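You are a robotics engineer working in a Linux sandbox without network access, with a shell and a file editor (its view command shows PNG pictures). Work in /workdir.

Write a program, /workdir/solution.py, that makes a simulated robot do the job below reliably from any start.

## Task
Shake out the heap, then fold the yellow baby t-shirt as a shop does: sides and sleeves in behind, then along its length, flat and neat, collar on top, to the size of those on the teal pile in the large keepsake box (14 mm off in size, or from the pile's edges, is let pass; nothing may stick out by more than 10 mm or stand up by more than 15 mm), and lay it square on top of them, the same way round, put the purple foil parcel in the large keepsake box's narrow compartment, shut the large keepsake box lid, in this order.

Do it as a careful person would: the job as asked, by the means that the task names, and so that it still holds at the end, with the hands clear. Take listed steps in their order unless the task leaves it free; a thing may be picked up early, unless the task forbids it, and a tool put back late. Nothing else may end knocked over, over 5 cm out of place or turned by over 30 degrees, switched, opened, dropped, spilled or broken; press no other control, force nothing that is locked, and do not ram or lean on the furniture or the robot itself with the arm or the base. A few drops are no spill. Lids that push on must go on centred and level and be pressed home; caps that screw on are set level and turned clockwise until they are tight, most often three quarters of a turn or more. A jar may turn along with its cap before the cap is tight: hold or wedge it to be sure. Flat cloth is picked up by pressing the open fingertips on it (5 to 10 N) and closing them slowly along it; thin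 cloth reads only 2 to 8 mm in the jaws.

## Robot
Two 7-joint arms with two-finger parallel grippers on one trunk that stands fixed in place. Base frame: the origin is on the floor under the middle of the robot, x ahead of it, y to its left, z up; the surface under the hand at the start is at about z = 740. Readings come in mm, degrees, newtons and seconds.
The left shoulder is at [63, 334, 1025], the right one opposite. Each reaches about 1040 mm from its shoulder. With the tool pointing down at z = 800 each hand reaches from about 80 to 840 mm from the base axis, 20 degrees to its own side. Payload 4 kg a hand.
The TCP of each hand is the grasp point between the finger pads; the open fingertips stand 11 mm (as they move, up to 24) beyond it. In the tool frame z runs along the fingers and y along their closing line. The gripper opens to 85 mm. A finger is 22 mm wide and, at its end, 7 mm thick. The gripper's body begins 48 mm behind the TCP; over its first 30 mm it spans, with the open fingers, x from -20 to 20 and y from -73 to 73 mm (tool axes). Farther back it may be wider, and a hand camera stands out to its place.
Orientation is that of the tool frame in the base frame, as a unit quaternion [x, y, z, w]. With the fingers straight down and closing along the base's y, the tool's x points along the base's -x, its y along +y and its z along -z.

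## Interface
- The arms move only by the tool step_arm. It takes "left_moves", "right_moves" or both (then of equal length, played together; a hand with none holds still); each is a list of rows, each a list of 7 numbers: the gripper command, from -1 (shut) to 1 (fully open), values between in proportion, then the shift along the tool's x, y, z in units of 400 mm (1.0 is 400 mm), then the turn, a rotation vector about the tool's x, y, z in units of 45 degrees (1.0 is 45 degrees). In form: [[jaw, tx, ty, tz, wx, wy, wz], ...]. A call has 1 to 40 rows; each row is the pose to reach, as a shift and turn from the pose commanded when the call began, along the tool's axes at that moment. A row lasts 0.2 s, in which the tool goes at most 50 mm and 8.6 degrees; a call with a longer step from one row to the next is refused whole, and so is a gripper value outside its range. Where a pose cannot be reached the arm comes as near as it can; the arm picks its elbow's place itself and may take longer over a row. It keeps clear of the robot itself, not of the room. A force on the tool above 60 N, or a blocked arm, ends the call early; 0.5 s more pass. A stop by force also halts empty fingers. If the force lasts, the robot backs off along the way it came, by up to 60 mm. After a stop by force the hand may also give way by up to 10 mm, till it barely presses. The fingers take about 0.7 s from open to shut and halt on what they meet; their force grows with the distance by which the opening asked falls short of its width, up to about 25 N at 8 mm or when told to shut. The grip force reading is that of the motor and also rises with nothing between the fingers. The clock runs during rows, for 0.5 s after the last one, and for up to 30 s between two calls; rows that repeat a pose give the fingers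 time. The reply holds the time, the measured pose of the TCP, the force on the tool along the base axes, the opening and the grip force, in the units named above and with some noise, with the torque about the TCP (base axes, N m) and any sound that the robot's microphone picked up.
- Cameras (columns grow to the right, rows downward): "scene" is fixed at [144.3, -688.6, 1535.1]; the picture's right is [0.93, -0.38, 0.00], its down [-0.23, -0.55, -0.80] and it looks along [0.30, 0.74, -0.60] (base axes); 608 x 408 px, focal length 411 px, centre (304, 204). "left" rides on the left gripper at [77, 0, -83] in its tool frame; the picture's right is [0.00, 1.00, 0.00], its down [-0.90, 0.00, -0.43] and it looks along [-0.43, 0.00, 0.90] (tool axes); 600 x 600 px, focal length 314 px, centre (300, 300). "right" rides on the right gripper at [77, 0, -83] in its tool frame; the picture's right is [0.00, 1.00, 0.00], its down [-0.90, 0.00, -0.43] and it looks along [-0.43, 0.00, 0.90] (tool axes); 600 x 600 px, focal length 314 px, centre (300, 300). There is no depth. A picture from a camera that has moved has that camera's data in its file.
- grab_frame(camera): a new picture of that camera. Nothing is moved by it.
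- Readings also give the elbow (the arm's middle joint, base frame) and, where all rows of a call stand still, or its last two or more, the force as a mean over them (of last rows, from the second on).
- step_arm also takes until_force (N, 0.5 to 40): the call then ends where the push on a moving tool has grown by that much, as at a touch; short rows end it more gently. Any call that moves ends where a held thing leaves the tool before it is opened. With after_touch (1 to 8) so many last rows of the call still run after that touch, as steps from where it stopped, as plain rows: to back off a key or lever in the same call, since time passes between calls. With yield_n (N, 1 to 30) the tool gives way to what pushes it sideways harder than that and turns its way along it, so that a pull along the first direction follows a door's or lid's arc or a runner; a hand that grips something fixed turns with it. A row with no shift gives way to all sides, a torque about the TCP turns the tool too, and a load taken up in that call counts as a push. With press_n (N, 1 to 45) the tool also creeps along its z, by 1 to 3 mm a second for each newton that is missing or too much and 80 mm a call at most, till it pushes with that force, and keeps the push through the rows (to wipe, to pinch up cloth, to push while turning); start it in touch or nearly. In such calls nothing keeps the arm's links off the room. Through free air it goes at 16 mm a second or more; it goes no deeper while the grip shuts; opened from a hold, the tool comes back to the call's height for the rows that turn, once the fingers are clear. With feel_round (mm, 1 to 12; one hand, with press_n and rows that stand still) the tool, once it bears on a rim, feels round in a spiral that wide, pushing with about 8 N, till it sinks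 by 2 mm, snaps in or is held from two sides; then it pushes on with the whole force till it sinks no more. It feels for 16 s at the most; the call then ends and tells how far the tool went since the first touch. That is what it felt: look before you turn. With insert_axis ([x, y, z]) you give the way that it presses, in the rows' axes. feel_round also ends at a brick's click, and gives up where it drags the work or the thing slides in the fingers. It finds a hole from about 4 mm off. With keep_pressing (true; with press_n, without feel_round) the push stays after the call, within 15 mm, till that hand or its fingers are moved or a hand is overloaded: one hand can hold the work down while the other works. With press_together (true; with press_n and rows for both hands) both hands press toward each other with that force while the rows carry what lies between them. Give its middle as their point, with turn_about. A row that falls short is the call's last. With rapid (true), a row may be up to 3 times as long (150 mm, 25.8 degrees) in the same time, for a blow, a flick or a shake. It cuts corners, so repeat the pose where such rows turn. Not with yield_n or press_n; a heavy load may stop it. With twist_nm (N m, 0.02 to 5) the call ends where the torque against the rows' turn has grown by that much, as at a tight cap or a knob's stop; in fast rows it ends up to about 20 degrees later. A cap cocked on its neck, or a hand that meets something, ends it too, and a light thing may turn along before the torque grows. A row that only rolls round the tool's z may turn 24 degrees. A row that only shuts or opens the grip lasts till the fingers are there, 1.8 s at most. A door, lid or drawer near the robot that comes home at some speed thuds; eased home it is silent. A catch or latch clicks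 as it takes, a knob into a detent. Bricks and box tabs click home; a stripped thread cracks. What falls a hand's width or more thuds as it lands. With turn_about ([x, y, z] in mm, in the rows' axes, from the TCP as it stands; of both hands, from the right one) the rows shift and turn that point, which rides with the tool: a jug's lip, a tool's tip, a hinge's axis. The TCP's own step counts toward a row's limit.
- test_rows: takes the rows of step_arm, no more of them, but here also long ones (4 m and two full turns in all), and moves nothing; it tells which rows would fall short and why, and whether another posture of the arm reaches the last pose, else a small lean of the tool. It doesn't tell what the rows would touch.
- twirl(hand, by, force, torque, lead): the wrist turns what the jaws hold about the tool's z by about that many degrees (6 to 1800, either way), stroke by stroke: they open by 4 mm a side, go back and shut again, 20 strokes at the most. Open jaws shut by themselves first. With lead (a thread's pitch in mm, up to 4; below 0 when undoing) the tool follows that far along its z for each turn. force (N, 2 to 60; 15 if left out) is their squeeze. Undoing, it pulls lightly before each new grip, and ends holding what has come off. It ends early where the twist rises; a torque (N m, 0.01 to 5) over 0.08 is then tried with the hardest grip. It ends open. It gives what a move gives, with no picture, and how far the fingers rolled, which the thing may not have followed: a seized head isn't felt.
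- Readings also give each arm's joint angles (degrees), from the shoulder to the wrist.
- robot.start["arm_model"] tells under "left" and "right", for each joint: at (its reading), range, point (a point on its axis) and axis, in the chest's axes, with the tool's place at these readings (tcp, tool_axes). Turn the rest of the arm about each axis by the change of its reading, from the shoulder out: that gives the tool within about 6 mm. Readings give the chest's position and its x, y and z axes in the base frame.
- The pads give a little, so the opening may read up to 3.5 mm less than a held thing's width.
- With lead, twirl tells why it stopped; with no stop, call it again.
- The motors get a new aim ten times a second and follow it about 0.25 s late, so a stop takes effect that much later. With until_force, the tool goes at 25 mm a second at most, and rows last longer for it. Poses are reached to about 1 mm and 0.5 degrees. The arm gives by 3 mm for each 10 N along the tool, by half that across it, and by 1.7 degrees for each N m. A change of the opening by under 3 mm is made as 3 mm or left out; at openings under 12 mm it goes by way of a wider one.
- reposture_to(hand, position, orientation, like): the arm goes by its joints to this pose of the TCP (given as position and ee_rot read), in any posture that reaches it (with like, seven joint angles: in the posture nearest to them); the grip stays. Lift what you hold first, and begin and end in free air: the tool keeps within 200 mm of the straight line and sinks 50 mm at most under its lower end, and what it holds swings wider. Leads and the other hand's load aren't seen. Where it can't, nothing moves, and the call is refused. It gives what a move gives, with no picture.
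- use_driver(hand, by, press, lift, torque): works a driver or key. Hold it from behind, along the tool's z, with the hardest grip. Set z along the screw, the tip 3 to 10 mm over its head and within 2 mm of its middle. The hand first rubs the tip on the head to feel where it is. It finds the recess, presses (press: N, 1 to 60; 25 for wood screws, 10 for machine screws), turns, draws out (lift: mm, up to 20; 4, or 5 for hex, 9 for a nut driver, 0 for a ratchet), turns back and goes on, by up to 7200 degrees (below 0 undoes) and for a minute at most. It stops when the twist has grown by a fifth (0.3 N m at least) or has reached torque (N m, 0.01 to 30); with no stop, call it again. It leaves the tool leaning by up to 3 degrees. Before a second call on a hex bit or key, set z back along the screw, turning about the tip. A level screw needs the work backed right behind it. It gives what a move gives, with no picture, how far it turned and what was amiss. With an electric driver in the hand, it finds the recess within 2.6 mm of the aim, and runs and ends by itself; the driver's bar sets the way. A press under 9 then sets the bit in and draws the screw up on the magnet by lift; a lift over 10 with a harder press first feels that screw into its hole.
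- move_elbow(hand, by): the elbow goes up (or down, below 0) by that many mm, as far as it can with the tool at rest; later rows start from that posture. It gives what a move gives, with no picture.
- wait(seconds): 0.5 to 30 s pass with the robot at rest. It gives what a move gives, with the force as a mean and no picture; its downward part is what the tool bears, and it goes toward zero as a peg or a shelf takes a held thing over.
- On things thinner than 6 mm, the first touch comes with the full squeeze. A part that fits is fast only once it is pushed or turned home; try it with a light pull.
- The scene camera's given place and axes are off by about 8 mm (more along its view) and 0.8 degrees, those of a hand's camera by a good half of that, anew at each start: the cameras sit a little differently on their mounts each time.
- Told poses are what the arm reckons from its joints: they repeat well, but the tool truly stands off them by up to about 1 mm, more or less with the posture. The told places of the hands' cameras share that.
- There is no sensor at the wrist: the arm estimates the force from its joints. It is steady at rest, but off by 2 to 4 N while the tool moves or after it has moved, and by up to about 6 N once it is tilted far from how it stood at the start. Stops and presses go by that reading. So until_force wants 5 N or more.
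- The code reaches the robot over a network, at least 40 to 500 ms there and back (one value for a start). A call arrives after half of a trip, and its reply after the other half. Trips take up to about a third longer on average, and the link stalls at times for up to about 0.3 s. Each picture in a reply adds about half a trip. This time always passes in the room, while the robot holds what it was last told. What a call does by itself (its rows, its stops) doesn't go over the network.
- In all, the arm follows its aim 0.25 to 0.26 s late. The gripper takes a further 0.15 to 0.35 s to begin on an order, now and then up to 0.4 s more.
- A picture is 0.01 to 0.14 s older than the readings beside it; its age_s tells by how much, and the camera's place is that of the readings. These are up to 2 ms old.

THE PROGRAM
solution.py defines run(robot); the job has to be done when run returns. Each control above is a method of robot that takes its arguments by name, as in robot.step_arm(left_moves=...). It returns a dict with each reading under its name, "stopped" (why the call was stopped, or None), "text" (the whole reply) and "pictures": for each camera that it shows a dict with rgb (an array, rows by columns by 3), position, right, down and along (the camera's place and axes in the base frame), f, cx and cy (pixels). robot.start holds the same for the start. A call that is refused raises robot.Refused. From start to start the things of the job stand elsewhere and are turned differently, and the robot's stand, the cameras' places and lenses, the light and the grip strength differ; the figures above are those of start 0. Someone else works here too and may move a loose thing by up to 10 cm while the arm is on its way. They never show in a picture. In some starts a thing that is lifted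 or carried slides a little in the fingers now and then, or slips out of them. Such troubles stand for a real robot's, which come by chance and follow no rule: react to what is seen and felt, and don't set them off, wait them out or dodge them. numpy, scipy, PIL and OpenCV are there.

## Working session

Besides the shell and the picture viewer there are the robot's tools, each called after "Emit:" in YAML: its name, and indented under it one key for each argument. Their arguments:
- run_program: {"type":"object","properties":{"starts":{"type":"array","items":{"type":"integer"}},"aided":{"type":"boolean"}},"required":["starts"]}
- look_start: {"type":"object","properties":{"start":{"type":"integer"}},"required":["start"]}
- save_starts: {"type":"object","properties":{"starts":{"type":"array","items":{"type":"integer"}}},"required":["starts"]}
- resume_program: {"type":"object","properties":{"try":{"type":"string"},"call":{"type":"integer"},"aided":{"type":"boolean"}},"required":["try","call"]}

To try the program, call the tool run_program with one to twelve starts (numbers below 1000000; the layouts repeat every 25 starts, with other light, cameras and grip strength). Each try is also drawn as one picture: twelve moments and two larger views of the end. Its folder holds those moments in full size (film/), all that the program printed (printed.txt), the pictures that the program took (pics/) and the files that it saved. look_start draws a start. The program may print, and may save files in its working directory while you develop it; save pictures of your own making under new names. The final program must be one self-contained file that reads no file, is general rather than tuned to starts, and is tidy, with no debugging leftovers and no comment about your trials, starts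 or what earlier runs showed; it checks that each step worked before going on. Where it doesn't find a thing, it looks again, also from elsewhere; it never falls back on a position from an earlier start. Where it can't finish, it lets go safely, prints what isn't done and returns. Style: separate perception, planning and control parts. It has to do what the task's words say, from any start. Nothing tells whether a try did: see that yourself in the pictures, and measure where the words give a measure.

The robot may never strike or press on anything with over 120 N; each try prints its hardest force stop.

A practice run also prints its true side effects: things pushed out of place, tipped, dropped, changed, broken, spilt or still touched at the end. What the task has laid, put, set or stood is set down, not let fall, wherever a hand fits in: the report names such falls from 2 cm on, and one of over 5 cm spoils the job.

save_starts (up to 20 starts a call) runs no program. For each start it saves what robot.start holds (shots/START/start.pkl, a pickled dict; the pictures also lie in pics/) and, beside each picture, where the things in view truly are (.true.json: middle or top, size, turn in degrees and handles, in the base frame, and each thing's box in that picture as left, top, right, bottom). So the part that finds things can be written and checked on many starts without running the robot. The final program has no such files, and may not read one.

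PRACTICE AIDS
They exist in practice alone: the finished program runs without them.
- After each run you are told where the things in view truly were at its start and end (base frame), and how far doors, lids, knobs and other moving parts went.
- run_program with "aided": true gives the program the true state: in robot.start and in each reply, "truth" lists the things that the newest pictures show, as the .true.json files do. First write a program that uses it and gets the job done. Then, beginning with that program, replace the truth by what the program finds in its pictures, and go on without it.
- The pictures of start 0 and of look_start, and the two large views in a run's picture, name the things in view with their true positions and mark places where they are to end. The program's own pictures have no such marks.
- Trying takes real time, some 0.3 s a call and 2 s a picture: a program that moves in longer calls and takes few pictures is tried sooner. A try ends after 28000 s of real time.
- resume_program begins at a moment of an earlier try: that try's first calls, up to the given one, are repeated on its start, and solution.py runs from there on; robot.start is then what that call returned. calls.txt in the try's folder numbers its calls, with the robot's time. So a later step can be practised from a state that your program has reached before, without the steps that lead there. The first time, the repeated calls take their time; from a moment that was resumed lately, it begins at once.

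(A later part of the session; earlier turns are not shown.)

```bash
cd /workdir; cat src/p1_see.py
```

```text
# ======================================================================================
# Perception
# ======================================================================================

class Picture:
    """A picture with its camera; `mount` corrects the camera's told place and axes."""

    def __init__(self, raw, mount=np.zeros(6)):
        self.raw = raw
        axes = np.array([raw['right'], raw['down'], raw['along']], float).T
        self.place = np.asarray(raw['position'], float) + axes @ mount[:3]
        self.axes = axes @ Rotation.from_rotvec(mount[3:], degrees=True).as_matrix()
        self.focal = raw['f']
        self.centre = np.array([raw['cx'], raw['cy']]) - .5

    @property
    def rgb(self):
        return np.asarray(self.raw['rgb'], np.float32)[..., :3]

    def project(self, points):
        p = (np.asarray(points, float) - self.place) @ self.axes
        return self.centre + self.focal * p[..., :2] / np.maximum(p[..., 2:], 1e-3)

    def rays(self, pixels):
        p = (np.asarray(pixels, float) - self.centre) / self.focal
        return unit(np.concatenate([p, np.ones_like(p[..., :1])], -1) @ self.axes.T)

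    def on_plane(self, pixels, height):
        rays = self.rays(pixels)
        return self.place + rays * (height - self.place[2]) / rays[..., 2:]

    def sample(self, image, points):
        """The values of an image at a table of points; 0 outside the picture."""
        pixels = self.project(points).astype(np.float32)
        return cv2.remap(image.astype(np.float32), pixels[..., 0], pixels[..., 1], cv2.INTER_LINEAR)

    def colour(self, name):
        """Mask of one of the scene's colours, from ratios that hold in light and shade."""
        r, g, b = np.log(cv2.GaussianBlur(self.rgb, (0, 0), .8) + 4.).transpose(2, 0, 1)
        red, warm, lit = r - g, g - b, np.maximum(r, g) > np.log(36.)
        if name == 'purple':
            return (red > .3) & (warm < -.45) & (b > np.log(24.))
        return lit & {'yellow': (red > -.1) & (warm > .42) & (warm - red > .3),
                      'rich yellow': (red > -.1) & (red < .45) & (warm - red > .5),
                      'glare': (g > np.log(232.)) & (warm > .2) & (abs(red) < .1),
                      'print': (red > .55) & (warm > .15),
                      'teal': (red < -.34) & (warm > -.15) & (warm < .3),
                      'table': (red > -.36) & (red < -.06) & (warm > .05) & (warm < .42),
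                      'sheet': (abs(red) < .12) & (abs(warm) < .2) & (g > np.log(95.)),
                      'wood': (red + warm > .26) & (red > .02) & (warm > .05)}[name]

    def unobstructed(self):
        """The part of a hand camera's picture that its open fingers leave free."""
        mask = np.zeros(self.rgb.shape[:2], bool)
        mask[2:int(self.centre[1] + .14 * self.focal), 2:-2] = True
        return mask


class Chart:
    """A level, square-meshed map: columns run along the frame's u, rows along its v."""

    def __init__(self, frame, half_u, half_v, step):
        self.frame, self.step, self.corner = frame, step, -np.array([half_u, half_v], float)
        self.u, self.v = np.meshgrid(np.arange(-half_u, half_u, step), np.arange(-half_v, half_v, step))
        self.points = frame.at(self.u, self.v)

    def mask(self, picture, mask):
        return picture.sample(mask, self.points) > .5

    def place(self, cells):
        uv = self.corner + self.step * np.asarray(cells, float)
        return self.frame.at(uv[..., 0], uv[..., 1])


def disc(radius):
    size = 2 * max(1, int(round(radius))) + 1
    return cv2.getStructuringElement(cv2.MORPH_ELLIPSE, (size, size))


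def morph(mask, operation, radius):
    return cv2.morphologyEx(mask.astype(np.uint8), operation, disc(radius)) > 0


def outline(mask):
    """The outer contour of a mask's largest patch, or None."""
    found, _ = cv2.findContours(mask.astype(np.uint8), cv2.RETR_EXTERNAL, cv2.CHAIN_APPROX_NONE)
    return max(found, key=cv2.contourArea)[:, 0] if found else None


def largest_patch(mask):
    """The largest patch of a mask, with its holes filled."""
    patch, contour = np.zeros(mask.shape, np.uint8), outline(mask)
    if contour is not None:
        cv2.fillPoly(patch, [contour], 1)
    return patch > 0


def table_matches(pictures, table):
    """Spots of the table's grain seen in two pictures: rows of (i, j, pixel i, pixel j, weight)."""
    middle = np.mean([p.place for p in pictures], 0)
    chart = Chart(Frame(np.r_[middle[0] + 60., middle[1], table], 0.), 400, 640, 2.)
    half, search = 18, 10
    grains, bare = [], []
    for p in pictures:
        grey = p.sample(np.log(p.rgb.mean(2) + 8.), chart.points)
        grain = cv2.GaussianBlur(grey, (0, 0), 1.3) - cv2.GaussianBlur(grey, (0, 0), 5.)
        grain /= np.sqrt(cv2.GaussianBlur(grain ** 2, (0, 0), 6.) + 1e-4)
        grains.append(np.pad(grain, half + search))
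        mask = morph(chart.mask(p, (p.colour('table') | p.colour('sheet')) & p.unobstructed()), cv2.MORPH_CLOSE, 2)
        bare.append(cv2.erode(mask.astype(np.uint8), np.ones((49, 49)), borderValue=0) > 0)
    rows = []
    for i, j in combinations(range(len(pictures)), 2):
        for r, c in np.argwhere((bare[i] & bare[j])[::14, ::14]) * 14:
            window = np.s_[r:r + 2 * (half + search) + 1, c:c + 2 * (half + search) + 1]
            tile = grains[i][window][search:-search, search:-search]
            score = cv2.matchTemplate(grains[j][window], tile, cv2.TM_CCOEFF_NORMED)
            _, peak, _, (x, y) = cv2.minMaxLoc(score)
            if peak < .35 or not (0 < x < 2 * search and 0 < y < 2 * search):
                continue
            n = score[y - 1:y + 2, x - 1:x + 2]
            twist = (n[2, 2] + n[0, 0] - n[0, 2] - n[2, 0]) / 4
            bend = -np.array([[n[1, 2] + n[1, 0] - 2 * peak, twist], [twist, n[2, 1] + n[0, 1] - 2 * peak]])
            sharpness = np.linalg.eigvalsh(bend)[0]
            if sharpness > .01:
                shift = [x - search, y - search] + np.linalg.solve(bend, [n[1, 2] - n[1, 0], n[2, 1] - n[0, 1]]) / 2
                rows.append([i, j, *pictures[i].project(chart.place([c, r])),
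                             *pictures[j].project(chart.place([c, r] + shift)), np.sqrt(sharpness / (1.05 - peak))])
    return np.array(rows).reshape(-1, 7)


def calibrate_mount(raws, table):
    """How a hand camera truly sits: the correction that makes its views of the table agree."""
    matches = table_matches([Picture(raw) for raw in raws], table)
    spread = np.array([4., 4., 6., .45, .45, .45])

    def disagreement(x):
        spots = np.zeros((2, len(matches), 3))
        for k, raw in enumerate(raws):
            picture = Picture(raw, x * spread)
            for end in (0, 1):
                seen = matches[:, end] == k
                spots[end, seen] = picture.on_plane(matches[seen, 2 + 2 * end:4 + 2 * end], table)
        return np.r_[(2. * (spots[0] - spots[1])[:, :2] * matches[:, 6:]).ravel(), .6 * x]

    return least_squares(disagreement, np.zeros(6), loss='soft_l1', f_scale=.7).x * spread


def find_table(pictures, table):
    """The table top's extent: near and far x, right and left y."""
    chart = Chart(Frame(np.array([650., 0., table]), 0.), 550, 1200, 3.)
    green = sum(chart.mask(p, p.colour('table') & p.unobstructed()) for p in pictures) > 0
    green = morph(green, cv2.MORPH_OPEN, 4)
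    xs, ys = np.flatnonzero(green.sum(0) > 60), np.flatnonzero(green.sum(1) > 40)
    if not len(xs) or not len(ys):
        return None
    (near, right, _), (far, left, _) = chart.place([[xs[0], ys[0]], [xs[-1], ys[-1]]])
    return near, far, right, left


def box_edges(box):
    """Points just inside and just outside the rim's three free edges and the lid's two sides."""
    t = np.linspace(-.9, .9, 25)
    rim = [(-BOX_HALF[0] + 0 * t, BOX_HALF[1] * t, 1., 0.)]
    rim += [(BOX_HALF[0] * t, s * BOX_HALF[1] + 0 * t, 0., -s) for s in (1., -1.)]
    return [np.concatenate([box.at(u + du * d, v + dv * d, BOX_HEIGHT) for u, v, du, dv in rim] +
                           [lid_point(box, 70. + 60. * t, s * (BOX_HALF[1] - d)) for s in (1., -1.)])
            for d in (2.5, -2.5)]


def locate_box(pictures, table):
    """The open box, roughly: around the teal pile, turned so that rim and lid fall on wood."""
    chart = Chart(Frame(np.array([600., 0., table + PILE_HEIGHT]), 0.), 400, 900, 3.)
    patches = [largest_patch(morph(chart.mask(p, p.colour('teal') & p.unobstructed()), cv2.MORPH_OPEN, 2))
               for p in pictures]
    best = int(np.argmax([patch.sum() for patch in patches]))
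    if patches[best].sum() * chart.step ** 2 < .4 * PILE_SIZE.prod():
        return None
    pile, picture = chart.points[patches[best]].mean(0), pictures[best]
    wood = cv2.GaussianBlur(picture.colour('wood') - .5, (0, 0), 2.) * picture.unobstructed()
    t = np.linspace(-1., 1., 15)

    def match(box):
        def ring(grow, height):
            a, b = BOX_HALF + grow
            return np.concatenate([box.at(a * t, b, height), box.at(a * t, -b, height), box.at(-a, b * t, height)])
        lid = lid_point(box, np.array([[20.], [70.], [120.]]), 120. * t).reshape(-1, 3)
        beyond = np.concatenate([ring(18., BOX_HEIGHT), ring(18., 0.)]).reshape(2, -1, 3)
        return (picture.sample(wood, np.array([ring(-6., BOX_HEIGHT), lid])).sum()
                - picture.sample(wood, beyond).min(0).sum())

    guesses = [Frame(Frame(pile, yaw).at(du, dv, -PILE_HEIGHT), yaw)
               for yaw, du, dv in product(range(-60, 61, 4), range(-24, 25, 12), range(-56, -7, 12))]
    return max(guesses, key=match)


def refine_box(picture, box):
    """The box, finely, from a picture taken over it; None where its edges aren't there."""
    r, _, b = picture.rgb.transpose(2, 0, 1)
    warmth = np.clip((r - b) / (.35 * cv2.GaussianBlur(r, (0, 0), 6.) + 8.), 0., 1.)

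    def moved(d):
        return Frame(box.at(d[0], d[1]), box.yaw + d[2] / 2.)

    def contrast(d, image):
        inside, outside = picture.sample(image, np.array(box_edges(moved(d))))
        return -np.mean(inside - outside)

    soft = cv2.GaussianBlur(warmth, (0, 0), 2.5)
    shift = min(product(range(-20, 21, 5), range(-20, 21, 5), range(-12, 13, 4)), key=lambda d: contrast(d, soft))
    for image, reach in ((soft, 3.), (cv2.GaussianBlur(warmth, (0, 0), .8), 1.5)):
        fit = minimize(contrast, shift, (image,), 'Nelder-Mead',
                       options=dict(initial_simplex=shift + reach * np.eye(4, 3), xatol=.1, fatol=1e-3))
        shift = fit.x
    return moved(shift) if fit.fun < -.3 else None


def extent(local):
    """Low and high bounds in u and v of a patch's points, stray ones left out."""
    return np.percentile(local[:, :2], [.3, 99.7], axis=0)


def find_pile(picture, box):
    """The middle of the pile's top, turned as the box."""
    chart = Chart(Frame(box.at(0., 0., PILE_HEIGHT - 6.), box.yaw), *BOX_HALF, 1.)
    patch = largest_patch(morph(chart.mask(picture, picture.colour('teal')), cv2.MORPH_OPEN, 3))
    if patch.sum() < .6 * PILE_SIZE.prod():
        return None
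    return Frame(box.at(*extent(box.local(chart.points[patch])).mean(0), PILE_HEIGHT), box.yaw)


def find_parcel(picture, floor, allowed):
    """The parcel's foot (u along its length), by fitting its silhouette; `allowed` tests places."""
    count, labels, stats, middles = cv2.connectedComponentsWithStats(
        morph(picture.colour('purple'), cv2.MORPH_CLOSE, 2).astype(np.uint8))
    corners = np.array(list(product((-.5, .5), (-.5, .5), (0., 1.)))) * PARCEL_SIZE
    directions = heading(np.arange(0., 360., 10.))[:, :2].T
    fits = []
    for i in range(1, count):
        middle = picture.on_plane(middles[i], floor + PARCEL_SIZE[2] / 2)
        scale = ((middle - picture.place) @ picture.axes[:, 2]) / picture.focal
        if scale < 0 or not allowed(middle) or not 1500 < stats[i, cv2.CC_STAT_AREA] * scale ** 2 < 9000:
            continue
        seen = (outline(labels == i) @ directions).max(0)

        def gap(p):
            model = picture.project(Frame(np.r_[p[:2], floor], p[2]).at(*corners.T))
            return ((model @ directions).max(0) - seen) * scale + p[3]

        fit = min((least_squares(gap, [*middle[:2], yaw, 0.], loss='soft_l1') for yaw in (0., 60., 120.)),
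                  key=lambda f: f.cost)
        fits.append((np.sqrt(np.mean(fit.fun ** 2)) + abs(fit.x[3]) / 3., Frame(np.r_[fit.x[:2], floor], fit.x[2])))
    error, parcel = min(fits, key=lambda f: f[0], default=(np.inf, None))
    return parcel if error < 5. else None


def shirt_mask(picture):
    """The yellow shirt, with the print and the washed-out patches that adjoin it."""
    yellow = morph(picture.colour('yellow'), cv2.MORPH_OPEN, 1)
    either = yellow | picture.colour('print') | picture.colour('glare')
    either |= picture.colour('wood') & morph(picture.colour('print'), cv2.MORPH_DILATE, 4)
    _, labels = cv2.connectedComponents(either.astype(np.uint8))
    return np.isin(labels, np.unique(labels[yellow])) & either


def inside_box(box, points, margin=0.):
    return np.all(abs(box.local(points)[..., :2]) < BOX_HALF + margin, -1)


def box_silhouette(picture, box):
    """The part of a picture that the box and its open lid take up."""
    mask = np.zeros(picture.rgb.shape[:2], np.uint8)
    t = np.linspace(0., 1., 7)
    u, v, h = np.meshgrid(BOX_HALF[0] * (2 * t - 1), BOX_HALF[1] * (2 * t - 1), [0., BOX_HEIGHT])
    for points in (box.at(u, v, h).reshape(-1, 3), lid_point(box, LID_LENGTH * t[:, None], v[:, 0, 0]).reshape(-1, 3)):
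        points = points[unit(points - picture.place) @ picture.axes[:, 2] > .2]
        if len(points) > 2:
            cv2.fillConvexPoly(mask, cv2.convexHull(picture.project(points).astype(np.int32)), 1)
    return morph(mask, cv2.MORPH_DILATE, 2)


def locate_shirt(pictures, table, bounds, box):
    """Roughly where the shirt lies on the table."""
    near, far, right, left = bounds
    chart = Chart(Frame(np.array([(near + far) / 2, (right + left) / 2, table + 20.]), 0.),
                  (far - near) / 2, (left - right) / 2, 3.)
    patches = [largest_patch(morph(chart.mask(p, shirt_mask(p) & ~box_silhouette(p, box)), cv2.MORPH_OPEN, 4))
               for p in pictures]
    patch = max(patches, key=np.sum)
    return chart.points[patch].mean(0) - 20. * UP if patch.sum() * chart.step ** 2 > 9000 else None


class Footprint:
    """The shirt's outline on the table: what all the pictures agree to be cloth."""

    def __init__(self, pictures, middle, bounds, box):
        self.chart = chart = Chart(Frame(middle, 0.), 360, 360, 1.)
        agreed, seen = np.ones(chart.u.shape, bool), np.zeros(chart.u.shape, bool)
        printed = np.zeros(chart.u.shape, bool)
        for p in pictures:
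            free = p.unobstructed() & ~box_silhouette(p, box)
            view = chart.mask(p, free)
            agreed &= chart.mask(p, shirt_mask(p)) | ~view
            seen |= view
            printed |= chart.mask(p, p.colour('print') & free)
        x, y = chart.points[..., 0], chart.points[..., 1]
        on_table = (x > bounds[0] - 25) & (y > bounds[2] - 10) & (y < bounds[3] + 10)
        self.mask = largest_patch(morph(morph(agreed & seen & on_table, cv2.MORPH_CLOSE, 2), cv2.MORPH_OPEN, 2))
        self.area = self.mask.sum()
        if self.area < 6000:
            raise Setback('the shirt is not where it was')
        self.cut_off = (morph(self.mask, cv2.MORPH_DILATE, 4) & ~seen).sum() > 60
        self.print_area = (printed & self.mask).sum()
        self.middle = chart.points[self.mask].mean(0)
        self.rim = resample(chart.place(outline(self.mask)))
        self.depths = distance_transform_edt(self.mask) - distance_transform_edt(~self.mask)

    def depth(self, points):
        """How far inside the outline the points lie; below 0 outside."""
        cells = (self.chart.frame.local(points)[..., :2] - self.chart.corner) / self.chart.step
        return map_coordinates(self.depths, [cells[..., 1], cells[..., 0]], order=1, mode='nearest')

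    def covers(self, points):
        return self.depth(points) > 0


def resample(loop):
    """A closed line, smoothed, as points 1 mm apart, running counter-clockwise."""
    loop = np.mean([np.roll(loop, k, 0) for k in range(-2, 3)], 0)
    if np.cross(loop, np.roll(loop, -1, 0))[:, 2].sum() < 0:
        loop = loop[::-1]
    closed = np.vstack([loop, loop[:1]])
    run = np.r_[0., np.cumsum(length(np.diff(closed, axis=0)))]
    return np.stack([np.interp(np.arange(0., run[-1]), run, c) for c in closed.T], 1)


def sharp_corners(rim, arm, least):
    """Indices of the convex corners that turn by at least so many degrees within `arm` mm."""
    turn = wrap(bearing(np.roll(rim, -arm, 0) - rim) - bearing(rim - np.roll(rim, arm, 0)))
    peak = turn >= np.max([np.roll(turn, k) for k in range(-arm, arm + 1)], 0)
    return np.flatnonzero(peak & (turn > least))


def heap_cuffs(footprint):
    """The two likeliest cuffs of a crumpled shirt, the right-hand one first.

    A cuff in plain view is a short, straight edge between two sharp corners, far out from the
    middle; the other one is taken to be the point of the outline farthest from it.
    """
    rim = footprint.rim
    reach = length(rim - footprint.middle)
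    cuffs = [(reach[i] + reach[j], i if reach[i] > reach[j] else j, (rim[i] + rim[j]) / 2)
             for i, j in permutations(sharp_corners(rim, 10, 50.), 2)
             if 40 < length(rim[i] - rim[j]) < 85 and (j - i) % len(rim) < 1.25 * length(rim[i] - rim[j])]
    _, corner, middle = max(cuffs, key=lambda c: c[0], default=(0., reach.argmax(), rim[reach.argmax()]))
    return sorted([rim[corner], rim[length(rim - middle).argmax()]], key=lambda p: p[1])


def hanging_cloth(picture):
    cloth = picture.colour('yellow') & morph(picture.colour('rich yellow'), cv2.MORPH_DILATE, 6)
    return largest_patch(morph(morph(cloth, cv2.MORPH_CLOSE, 2), cv2.MORPH_OPEN, 4))


def hanging_tips(pictures, grip):
    """The low ends of a shirt that hangs from `grip`: where dips of its outline meet in all pictures."""
    sightings = []
    for p in pictures:
        cloth = hanging_cloth(p)
        bottom = np.pad((cloth * np.arange(len(cloth))[:, None]).max(0), 1)
        dips = find_peaks(bottom, height=bottom.max() - 60, prominence=5, distance=25)[0]
        columns = np.arange(len(bottom))
        sightings.append([p.rays([columns[(abs(columns - c) < 30) & (bottom > bottom[c] - 12)].mean() - 1., bottom[c]])
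                          for c in dips])
    places, meetings = np.array([p.place for p in pictures]), []
    for choice in product(*[range(len(rays)) for rays in sightings]):
        across = np.array([np.eye(3) - np.outer(rays[k], rays[k]) for rays, k in zip(sightings, choice)])
        tip = np.linalg.solve(across.sum(0), np.einsum('nij,nj->i', across, places))
        miss = length(np.einsum('nij,nj->ni', across, tip - places)).max()
        if miss < 16. and length((tip - grip)[:2]) < 125. and 270. < grip[2] - tip[2] < 395.:
            meetings.append((miss + length((tip - grip)[:2] - (0., 25.)) / 20., tip))
    tips = []
    for _, tip in sorted(meetings, key=lambda m: m[0]):
        if all(abs(tip[0] - other[0]) > 40. or abs(tip[1] - other[1]) > 70. for other in tips):
            tips.append(tip)
    return tips[:2]


def find_hem(footprint):
    """The hem as (frame at its middle with u into the shirt, width), or None."""
    rim, best = footprint.rim, (.5, None)
    u, v = np.meshgrid(np.linspace(20., 140., 9), np.linspace(-.42, .42, 11))
    for i, j in permutations(sharp_corners(rim, 16, 32.), 2):
        width = length(rim[j] - rim[i])
        if not 190 < width < 290 or (j - i) % len(rim) > 1.3 * width:
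            continue
        hem = Frame((rim[i] + rim[j]) / 2, bearing(rim[j] - rim[i]) + 90.)
        edge = hem.local(np.roll(rim, -i, 0)[:(j - i) % len(rim)])[:, 0]
        beside = max(footprint.covers(hem.at(u[0], s * (width / 2 + 45.))).mean() for s in (1, -1))
        score = (footprint.covers(hem.at(u, v * width)).mean() - beside
                 - abs(width - SHIRT_WIDTH) / 300. - abs(edge).max() / 65.)
        if score > best[0]:
            best = (score, (hem, width))
    return best[1]


class FlatShirt:
    """A spread shirt, in a frame between the collar's tips with u toward the hem."""
    TOP = np.array([[12., 0.], [10., 16.], [5., 32.], [1., 45.], [11., 62.], [21., 80.], [31., 98.]])
    FLANK = np.c_[np.linspace(175., 315., 6), np.full(6, SHIRT_WIDTH / 2)]

    def __init__(self, footprint, hem):
        self.footprint = footprint
        half = np.vstack([self.TOP, self.FLANK])
        model = np.vstack([half, half * [1, -1]])
        depth = hem.local(footprint.rim)[:, 0].max()
        guess = Frame(hem.at(depth, 0.), wrap(hem.yaw + 180.))

        def moved(d):
            return Frame(guess.at(d[0], d[1]), guess.yaw + d[2] / 4.)

        def gaps(d):
            return footprint.depth(moved(d).at(*model.T))

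        fit = least_squares(gaps, np.zeros(3), loss='soft_l1', f_scale=3.,
                            jac=lambda d: np.stack([(gaps(d + e) - gaps(d - e)) / 2 for e in np.eye(3)], 1))
        self.frame = moved(fit.x)
        self.misfit = np.sort(abs(fit.fun))[-3]
        self.length = depth


def extreme(footprint, frame, du, dv, u_range=(-np.inf, np.inf)):
    """The outline's farthest point in a direction, as (u, v) in the frame."""
    rim = frame.local(footprint.rim)[:, :2]
    rim = rim[(rim[:, 0] > u_range[0]) & (rim[:, 0] < u_range[1])]
    reach = rim @ unit(np.array([du, dv], float))
    return rim[reach > reach.max() - 1.5].mean(0)


def edge_line(footprint, frame, side, u_range):
    """The outline's edge on one side of the frame's u axis, as (slope, v at u = 0)."""
    rim = frame.local(footprint.rim)
    rim = rim[(rim[:, 0] > u_range[0]) & (rim[:, 0] < u_range[1]) & (side * rim[:, 1] > 0)]
    if len(rim) < 20:
        raise Setback('the shirt has lost its shape')
    return least_squares(lambda line: np.polyval(line, rim[:, 0]) - rim[:, 1], [0., np.median(rim[:, 1])],
                         loss='soft_l1', f_scale=3.).x


def strip_frame(footprint, frame, u_range=(45., 310.)):
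    """The frame along the middle of a shirt whose sides are folded, from the collar's end."""
    slope, offset = np.mean([edge_line(footprint, frame, side, u_range) for side in (1, -1)], 0)
    middle = Frame(frame.at(0., offset), frame.yaw + np.degrees(np.arctan(slope)))
    return Frame(middle.at(np.mean([extreme(footprint, middle, -1., .25 * side)[0] for side in (1, -1)]), 0.), middle.yaw)
```

```bash
cd /workdir; ls runs/012_start3033 | head -20; sed -n 78,100p runs/012_start3033/calls.txt | cut -c1-110; sed -n 80,104p runs/012_start3033/log.txt | cut -c1-100; ls shots | head -30 | tr '\n' ' '; cat dev/build.py dev/ed.py dev/dry.py dev/dryv.py dev/t29.py dev/lg.py
```

```text
calls.txt
film
film.png
log.txt
pics
printed.txt
rec.pkl
solution.py
78 213.1 s grab_frame
79 216.6 s step_arm
80 224.7 s step_arm
81 227.8 s step_arm
82 230.3 s step_arm
83 233.4 s step_arm
84 233.6 s grab_frame
85 235.9 s step_arm
86 236.1 s grab_frame
87 238.1 s step_arm
88 238.3 s grab_frame
89 242.9 s step_arm
90 244.6 s move_elbow
91 248.7 s step_arm
92 253.4 s step_arm
93 256.3 s step_arm
94 259.6 s step_arm
95 259.8 s grab_frame
96 261.1 s step_arm
97 261.3 s grab_frame
98 264.1 s step_arm
99 264.3 s grab_frame
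100 268.0 s step_arm
80 [225|1111] take_cloth<turn_over<fold_side step 10 l[404.8  95.3 742.4   7.8   0.5  -0.9] F[-0.2 -
81 [228|1176] turn_over<fold_side<fold_shirt step 11 l[421.8 -48.7 753.4   7.5  -4.5  34.6] F[ 0.3 -
82 [230|1220] turn_over<fold_side<fold_shirt step 7 l[425.3 -76.  822.3   7.8  -3.1  32.6] F[ 1.2 -3
83 [233|1226] send<inspect<shirt_outline step 8 l[ 409.9  -48.  1143.4    8.2    7.8   -0.1] F[-0.3 
84 [233|1227] inspect<shirt_outline<fold_shirt PIC left
85 [236|1231] send<inspect<half step 5 l[422.1 -27.7 923.    9.5   7.9  -8.2] F[ 0.2 -1.3  2.4] w85.
86 [236|1232] inspect<half<fold_shirt PIC left
87 [238|1235] send<inspect<half step 2 l[422.1 -78.3 922.    9.6   8.1   7.8] F[ 1.4 -1.5  1. ] w85.
88 [238|1236] inspect<half<fold_shirt PIC left
89 [243|1242] take_cloth<fold_in_half<half step 14 l[640.2  41.6 799.6  99.3   0.   -0.3] F[-0.3 -1.
90 [245|1244] take_cloth<fold_in_half<half move 0 r[661.6 -81.8 802.3 -80.6   0.2  -0.1] F[-0.5  0.1
91 [249|1311] take_cloth<fold_in_half<half step 10 l[640.   38.7 743.6  98.9  -0.2  -0.7] F[-2.9 -2.
92 [253|1386] fold_in_half<half<fold_shirt step 16 l[338.4  -8.4 754.8  99.1  -0.2  -0.4] F[ 1.7 -2.
93 [256|1413] fold_in_half<half<fold_shirt step 7 l[299.8 -14.5 814.8  99.1  -0.2  -0.6] F[ 0.3 -0.2
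94 [260|1418] send<inspect<half step 13 l[342.6 -39.2 923.6   9.2   7.7  -8.5] F[-1.  -1.4 -1.1] w85
95 [260|1419] inspect<half<fold_shirt PIC left
96 [261|1421] send<inspect<half step 2 l[343.1 -91.2 922.    9.2   8.    7.7] F[-0.4 -0.7 -0.1] w85.
97 [261|1422] inspect<half<fold_shirt PIC left
98 [264|1426] send<inspect<box_view step 9 l[ 339.8  232.6 1169.4   19.8   -0.2   -0.2] F[-1.7  0.2 
99 [264|1427] inspect<box_view<measure_box PIC right
100 [268|1432] send<inspect<shirt_outline step 7 l[ 410.1  -47.6 1143.8    7.9    7.7   -0.3] F[ 1.2
101 [268|1434] inspect<shirt_outline<lay_on_pile PIC left
102 [274|1442] take_cloth<lay_on_pile<pile step 19 l[ 480.2   14.6  801.5 -110.4  -10.7  -28.3] F[-1
103 [275|1444] take_cloth<lay_on_pile<pile move 0 l[ 480.2   14.6  801.9 -110.7  -10.8  -28.4] F[-2.
104 [283|1556] take_cloth<lay_on_pile<pile step 10 l[ 479.1   13.5  748.8 -110.7  -11.1  -28.6] F[-3
0 1 10 11 12 13 14 15 16 17 18 19 2 20 21 22 23 24 3 4 5 6 7 8 9 import glob,sys
parts=sorted(glob.glob('/workdir/src/p[0-9]*.py'))
src=''.join(open(p).read() for p in parts)
open('/workdir/dev/S.py','w').write(src)
if __name__=='__main__' and len(sys.argv)>1:
    extra=open(sys.argv[1]).read() if sys.argv[1]!='final' else ''
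    open('/workdir/solution.py','w').write(src+extra)
class Ed:
    def __init__(s,k):
        import glob; s.f=glob.glob(f'/workdir/src/p{k}_*.py')[0]; s.t=open(s.f).read()
    def rep(s,a,b):
        assert s.t.count(a)==1,(s.t.count(a),a[:70]); s.t=s.t.replace(a,b); return s
    def fn(s,name,new):
        """replace a def/class (any indent) by new text"""
        import re
        m=re.search(r'^( *)(def|class) '+name+r'\b',s.t,re.M); ind=m[1]
        e=re.search(r'\n\n+(?= {0,%d}\S)'%len(ind),s.t[m.start():]); end=m.start()+e.start() if e else len(s.t)-1
        new=new.strip('\n')
        if not new: s.t=s.t[:m.start()]+s.t[m.start()+e.end():] if e else s.t[:m.start()].rstrip()+'\n'
        else: s.t=s.t[:m.start()]+new+s.t[end:]
        return s
    def save(s): open(s.f,'w').write(s.t)
"""kinematic dry run of the whole job with scripted perception"""
import build,sys,time,pickle,numpy as np,cv2,json
import S
from S import *
from kin import Kin
from geo import load
from scipy.spatial.transform import Rotation as Rot
np.set_printoptions(precision=0,suppress=True,linewidth=200)
EDGE=json.load(open('/workdir/dev/edges.json'))
class Fake:
    class Refused(Exception): pass
    def __init__(s,n):
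        s.start,s.T=load(n); s.K={h:Kin(s.start,h) for h in HANDS}
        s.q={h:np.array(s.start[h+'_joint angles']) for h in HANDS}; s.w={h:85 for h in HANDS}; s.t=0; s.n=0
        s.p={h:np.array(s.start[h+'_position']) for h in HANDS}; s.R={h:Rot.from_quat(s.start[h+'_ee_rot']) for h in HANDS}
        s.issues=[]; s.job=None; s.held=3.; s.drift=0
    def reply(s,stopped=None):
        r=dict(t=s.t,stopped=stopped,text='')
        for h in HANDS:
            r.update({h+'_position':s.p[h].tolist(),h+'_ee_rot':s.R[h].as_quat().tolist(),h+'_gripper_width':max(s.w[h],s.held),h+'_joint angles':s.q[h].tolist(),h+'_elbow':s.K[h].fk(s.q[h])[2][3].tolist(),h+'_grip_force':10.})
        return r
    def where(s):
        f=sys._getframe(); names=[]
        while f:
            if f.f_code.co_filename.endswith('S.py') and isinstance(f.f_locals.get('self'),Job): names.append(f.f_code.co_name)
            f=f.f_back
        return '<'.join(names[:3])
    def step_arm(s,left_moves=None,right_moves=None,rapid=False,until_force=None):
        M={h:m for h,m in(('left',left_moves),('right',right_moves)) if m}; p0=dict(s.p); R0=dict(s.R); bad={}; worst=[99,99]
        n=len(next(iter(M.values()))); stopped=None
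        if until_force: n=max(1,n-(7 if n<17 else 3)); stopped='touch'
        for i in range(n):
            B=[]
            for h,m in M.items():
                r=np.array(m[i]); p=p0[h]+R0[h].apply(r[1:4]*400); R=R0[h]*Rot.from_rotvec(r[4:]*45,degrees=True); f=3 if rapid else 1
                if np.linalg.norm(p-s.p[h])>50*f or np.degrees((s.R[h].inv()*R).magnitude())>8.6*f: bad['long']=(h,i,np.linalg.norm(p-s.p[h]).round(),np.degrees((s.R[h].inv()*R).magnitude()).round(1))
                q,ok=s.K[h].ik(p,R.as_matrix(),s.q[h],iters=12,margin=.5); s.p[h]=p; s.R[h]=R; s.w[h]=(r[0]+1)*42.5
                # pull the elbow back up, as the planner assumes
                x=pose_of(p+TIP*R.apply([0,0,1]),R.as_matrix(),0.); arm=s.job.planner.arms[h]; e=arm.links(x,tool_axes(x))[0]
                _,_,P,A=s.K[h].fk(q); s.drift=max(s.drift,length(P[3]-e))
                if ELBOW:
                    Jm=np.vstack([np.cross(A,p-P).T/300,A.T]); null=np.linalg.svd(Jm)[2][-1]; de=np.cross(A[:3],P[3]-P[:3]).T@null[:3]
                    q=np.clip(q+np.degrees(np.clip(de@(e-P[3])/(de@de+300),-.08,.08))*null,s.K[h].lo+1,s.K[h].hi-1); q,ok=s.K[h].ik(p,R.as_matrix(),q,iters=8,margin=.5)
                s.q[h]=q
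                if not ok: bad.setdefault('reach',(h,i,p.round(),q.round()))
            for h in HANDS:
                R=s.R[h].as_matrix(); x=pose_of(s.p[h]+TIP*R[:,2],R,0.); P=s.K[h].fk(s.q[h])[2]
                B.append(s.job.planner.arms[h].spheres(x,R,P[3],P[5],s.w[h]))
                if 'shut_lid'!=s.where()[:8]: worst[0]=min(worst[0],s.job.planner.room.clearance(*B[-1]))
                trunk=(length(B[-1][0][:-2,:2])-B[-1][1][:-2]-110)[B[-1][0][:-2,2]<1150]
                if len(trunk) and trunk.min()<0: bad['trunk']=(h,trunk.min().round())
            worst[1]=min(worst[1],Planner.gap(*B)); s.t+=.2
        s.t+=1; s.n+=1
        if worst[0]<6 and not(until_force or 'move_parcel' in s.where()): bad['room']=round(worst[0])
        if worst[1]<5: bad['gap']=round(worst[1])
        if bad: s.issues.append((s.n,s.where(),bad))
        return s.reply(stopped)
    def reposture_to(s,hand,position,orientation,like):
        s.p[hand]=np.array(position); s.R[hand]=Rot.from_quat(orientation); s.q[hand],ok=s.K[hand].ik(s.p[hand],s.R[hand].as_matrix(),like); return s.reply()
    def move_elbow(s,hand,by): return s.reply()
    def wait(s,seconds): return s.reply()
    def grab_frame(s,camera):
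        R=s.R[camera]; return dict(pictures={camera:dict(position=s.p[camera]+R.apply([77,0,-83]),right=R.apply([0,1,0]),down=R.apply([-.9,0,-.43]),along=R.apply([-.43,0,.9]),f=314,cx=300,cy=300)})
def poly_fp(pts,printed=0):
    F=Footprint.__new__(Footprint); pts=np.array(pts); F.chart=c=Chart(Frame(pts.mean(0),0.),360,360,1.)
    m=np.zeros(c.u.shape,np.uint8); cv2.fillPoly(m,[((pts-c.frame.origin)[:,:2]+360).astype(np.int32)],1); F.mask=m>0
    F.area=F.mask.sum(); F.cut_off=False; F.print_area=printed; F.middle=c.points[F.mask].mean(0); F.rim=resample(c.place(outline(F.mask)))
    F.depths=distance_transform_edt(F.mask)-distance_transform_edt(~F.mask); return F
FULL=[(12,0),(1,45),(31,98),(85,200),(135,170),(145,128),(355,128),(355,0)]; FOLDED=[(12,0),(1,45),(20,80),(355,80),(355,0)]; HALF=[(12,0),(1,45),(20,80),(180,80),(180,0)]
def sym(l,r): return np.array(l+[(u,-v) for u,v in r[::-1]],float)
def dry(n):
    R=Fake(n); T=R.T; nar=T["large keepsake box's narrow compartment"]; a=nar['yaw']+90; box=Frame(np.array(nar['top'])+101*heading(a+90),a); box.origin[2]=740
    pc=T['purple foil parcel']; heap=np.r_[T['yellow baby t-shirt']['centre'][:2],740.]; J=R.job=Job(R); st=dict(k=0)
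    S.find_table=lambda *a:(EDGE[n],1100,-1000,1100); S.locate_box=lambda *a:box; S.refine_box=lambda *a:box; S.find_pile=lambda *a:Frame(box.at(-3,32,44),box.yaw)
    S.find_parcel=lambda *a:J.parcel or Frame(np.r_[pc['centre'][:2],740.],pc['yaw']); S.locate_shirt=lambda *a:heap if J.shirt is None else J.shirt; S.calibrate_mount=lambda *a:np.zeros(6)
    S.hanging_tips=lambda p,g:[g+[45,50,-345]]
    def fp(*a):
        k=st['k']; st['k']+=1; L=J.lane; O=Frame(L.at(55,0),L.yaw)
        if k==0: return poly_fp([heap+d for d in ([-35,-95,0],[25,-105,0],[90,-50,0],[95,70,0],[0,85,0],[-70,80,0],[-60,-20,0])])
        if k==1: return poly_fp(L.at(*sym(*[[(70,0),(70,128),(290,128),(300,180),(350,175),(300,0)]]*2).T),300)
        return poly_fp(O.at(*[sym(FULL,FULL),sym(FULL,FULL),sym(FULL,FOLDED),sym(FULL,FOLDED),sym(FOLDED,FOLDED),sym(HALF,HALF)][k-2].T))
    S.Footprint=fp
    t=time.time(); err=''
    try:
        for f in STEPS:
            R.held=38. if f=='stow_parcel' else 3.
            getattr(J,f)()
    except Setback as e:
        import traceback; err='FAIL %s @ %s'%(e,'>'.join(x.name for x in traceback.extract_tb(sys.exc_info()[2])[1:]))
    print(n,'lane',J.lane.origin,J.lane.yaw,'boxleft %.0f'%box.at(0,138)[1],'yaw %.0f'%wrap(box.yaw),'parcel',J.lane.local(np.array(pc['centre']))[:2],'calls',R.n,'t %.0f cpu %.0f drift %.0f'%(R.t,time.time()-t,R.drift),err,flush=True)
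    for i in R.issues[:5]: print('    ',*i)
    return J,R
ELBOW=True; STEPS=['survey','stack_shirt','stow_parcel','shut_lid']
if __name__=='__main__':
    if sys.argv[1]!='all': STEPS=['survey']+sys.argv[1].split(',')
    for n in map(int,sys.argv[2:]): dry(n)
from dry import *
import dry,copy
F0=copy.deepcopy(S.FOLD); keep={k:v for k,v in vars(S.Job).items() if callable(v)}
for n in map(int,sys.argv[1:]):
    for k,v in keep.items(): setattr(S.Job,k,v)
    S.FOLD.update(copy.deepcopy(F0)); S.START=n; S.log=print; exec(open('v.py').read(),vars(S))
    def put(self): raise
    S.Job.put_down_cloth=put
    print(n,end=' '); dry.dry(n%25)
from rr import *
ims=[];labs=[]
for n in map(int,sys.argv[1:]):
    R=Run(n)
    for r in R.sel('lay_on_pile')+[r for r in R.rec if r['where']==['inspect','pile','stack_shirt']]:
        if 'measure_box' in r['where'] or r['cam']!='right': continue
        P=R.st(r,'pile'); c=Chart(Frame(P.origin+22*UP,P.yaw),130,130,.75); p=R.pic(r)
        im=p.sample(p.rgb,c.points).clip(0,255).astype(np.uint8)[...,::-1].transpose(1,0,2)[::-1,::-1].copy(); m=im.shape[0]/2
        cv2.rectangle(im,(int(m-81.5/.75),int(m-89/.75)),(int(m+81.5/.75),int(m+89/.75)),(255,0,0),1)
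        ims.append(im); labs.append('%d t%d'%(n,r['truth'][SH]['top_z']-784)); break
montage(ims,5,'/workdir/view/a.png',1,labs)
import sys,glob,re
d=sorted(glob.glob(f'/workdir/runs/*_start{sys.argv[1]}'))[-1]; a,b=int(sys.argv[2]),int(sys.argv[3]); q=len(sys.argv)>4
for l in open(d+'/log.txt'):
    m=re.match(r'(\d+) ',l)
    if m and a<=int(m.group(1))<=b:
        l=re.sub(r'-?\d+\.\d*(?=[ \]])',lambda m:m.group(0) if 0 else '%g'%round(float(m.group(0)),1 if abs(float(m.group(0)))<10 or 730<float(m.group(0))<830 else 0),l)
        l=re.sub(r' +',' ',l).replace('[ ','[').replace(' ]',']')
        if not q: l=re.sub(r' q\[[^\]]*\]','',l)
        l=re.sub(r'<[a-z_]+<[a-z_]+','',l)
        print(l.strip()[:330])
```

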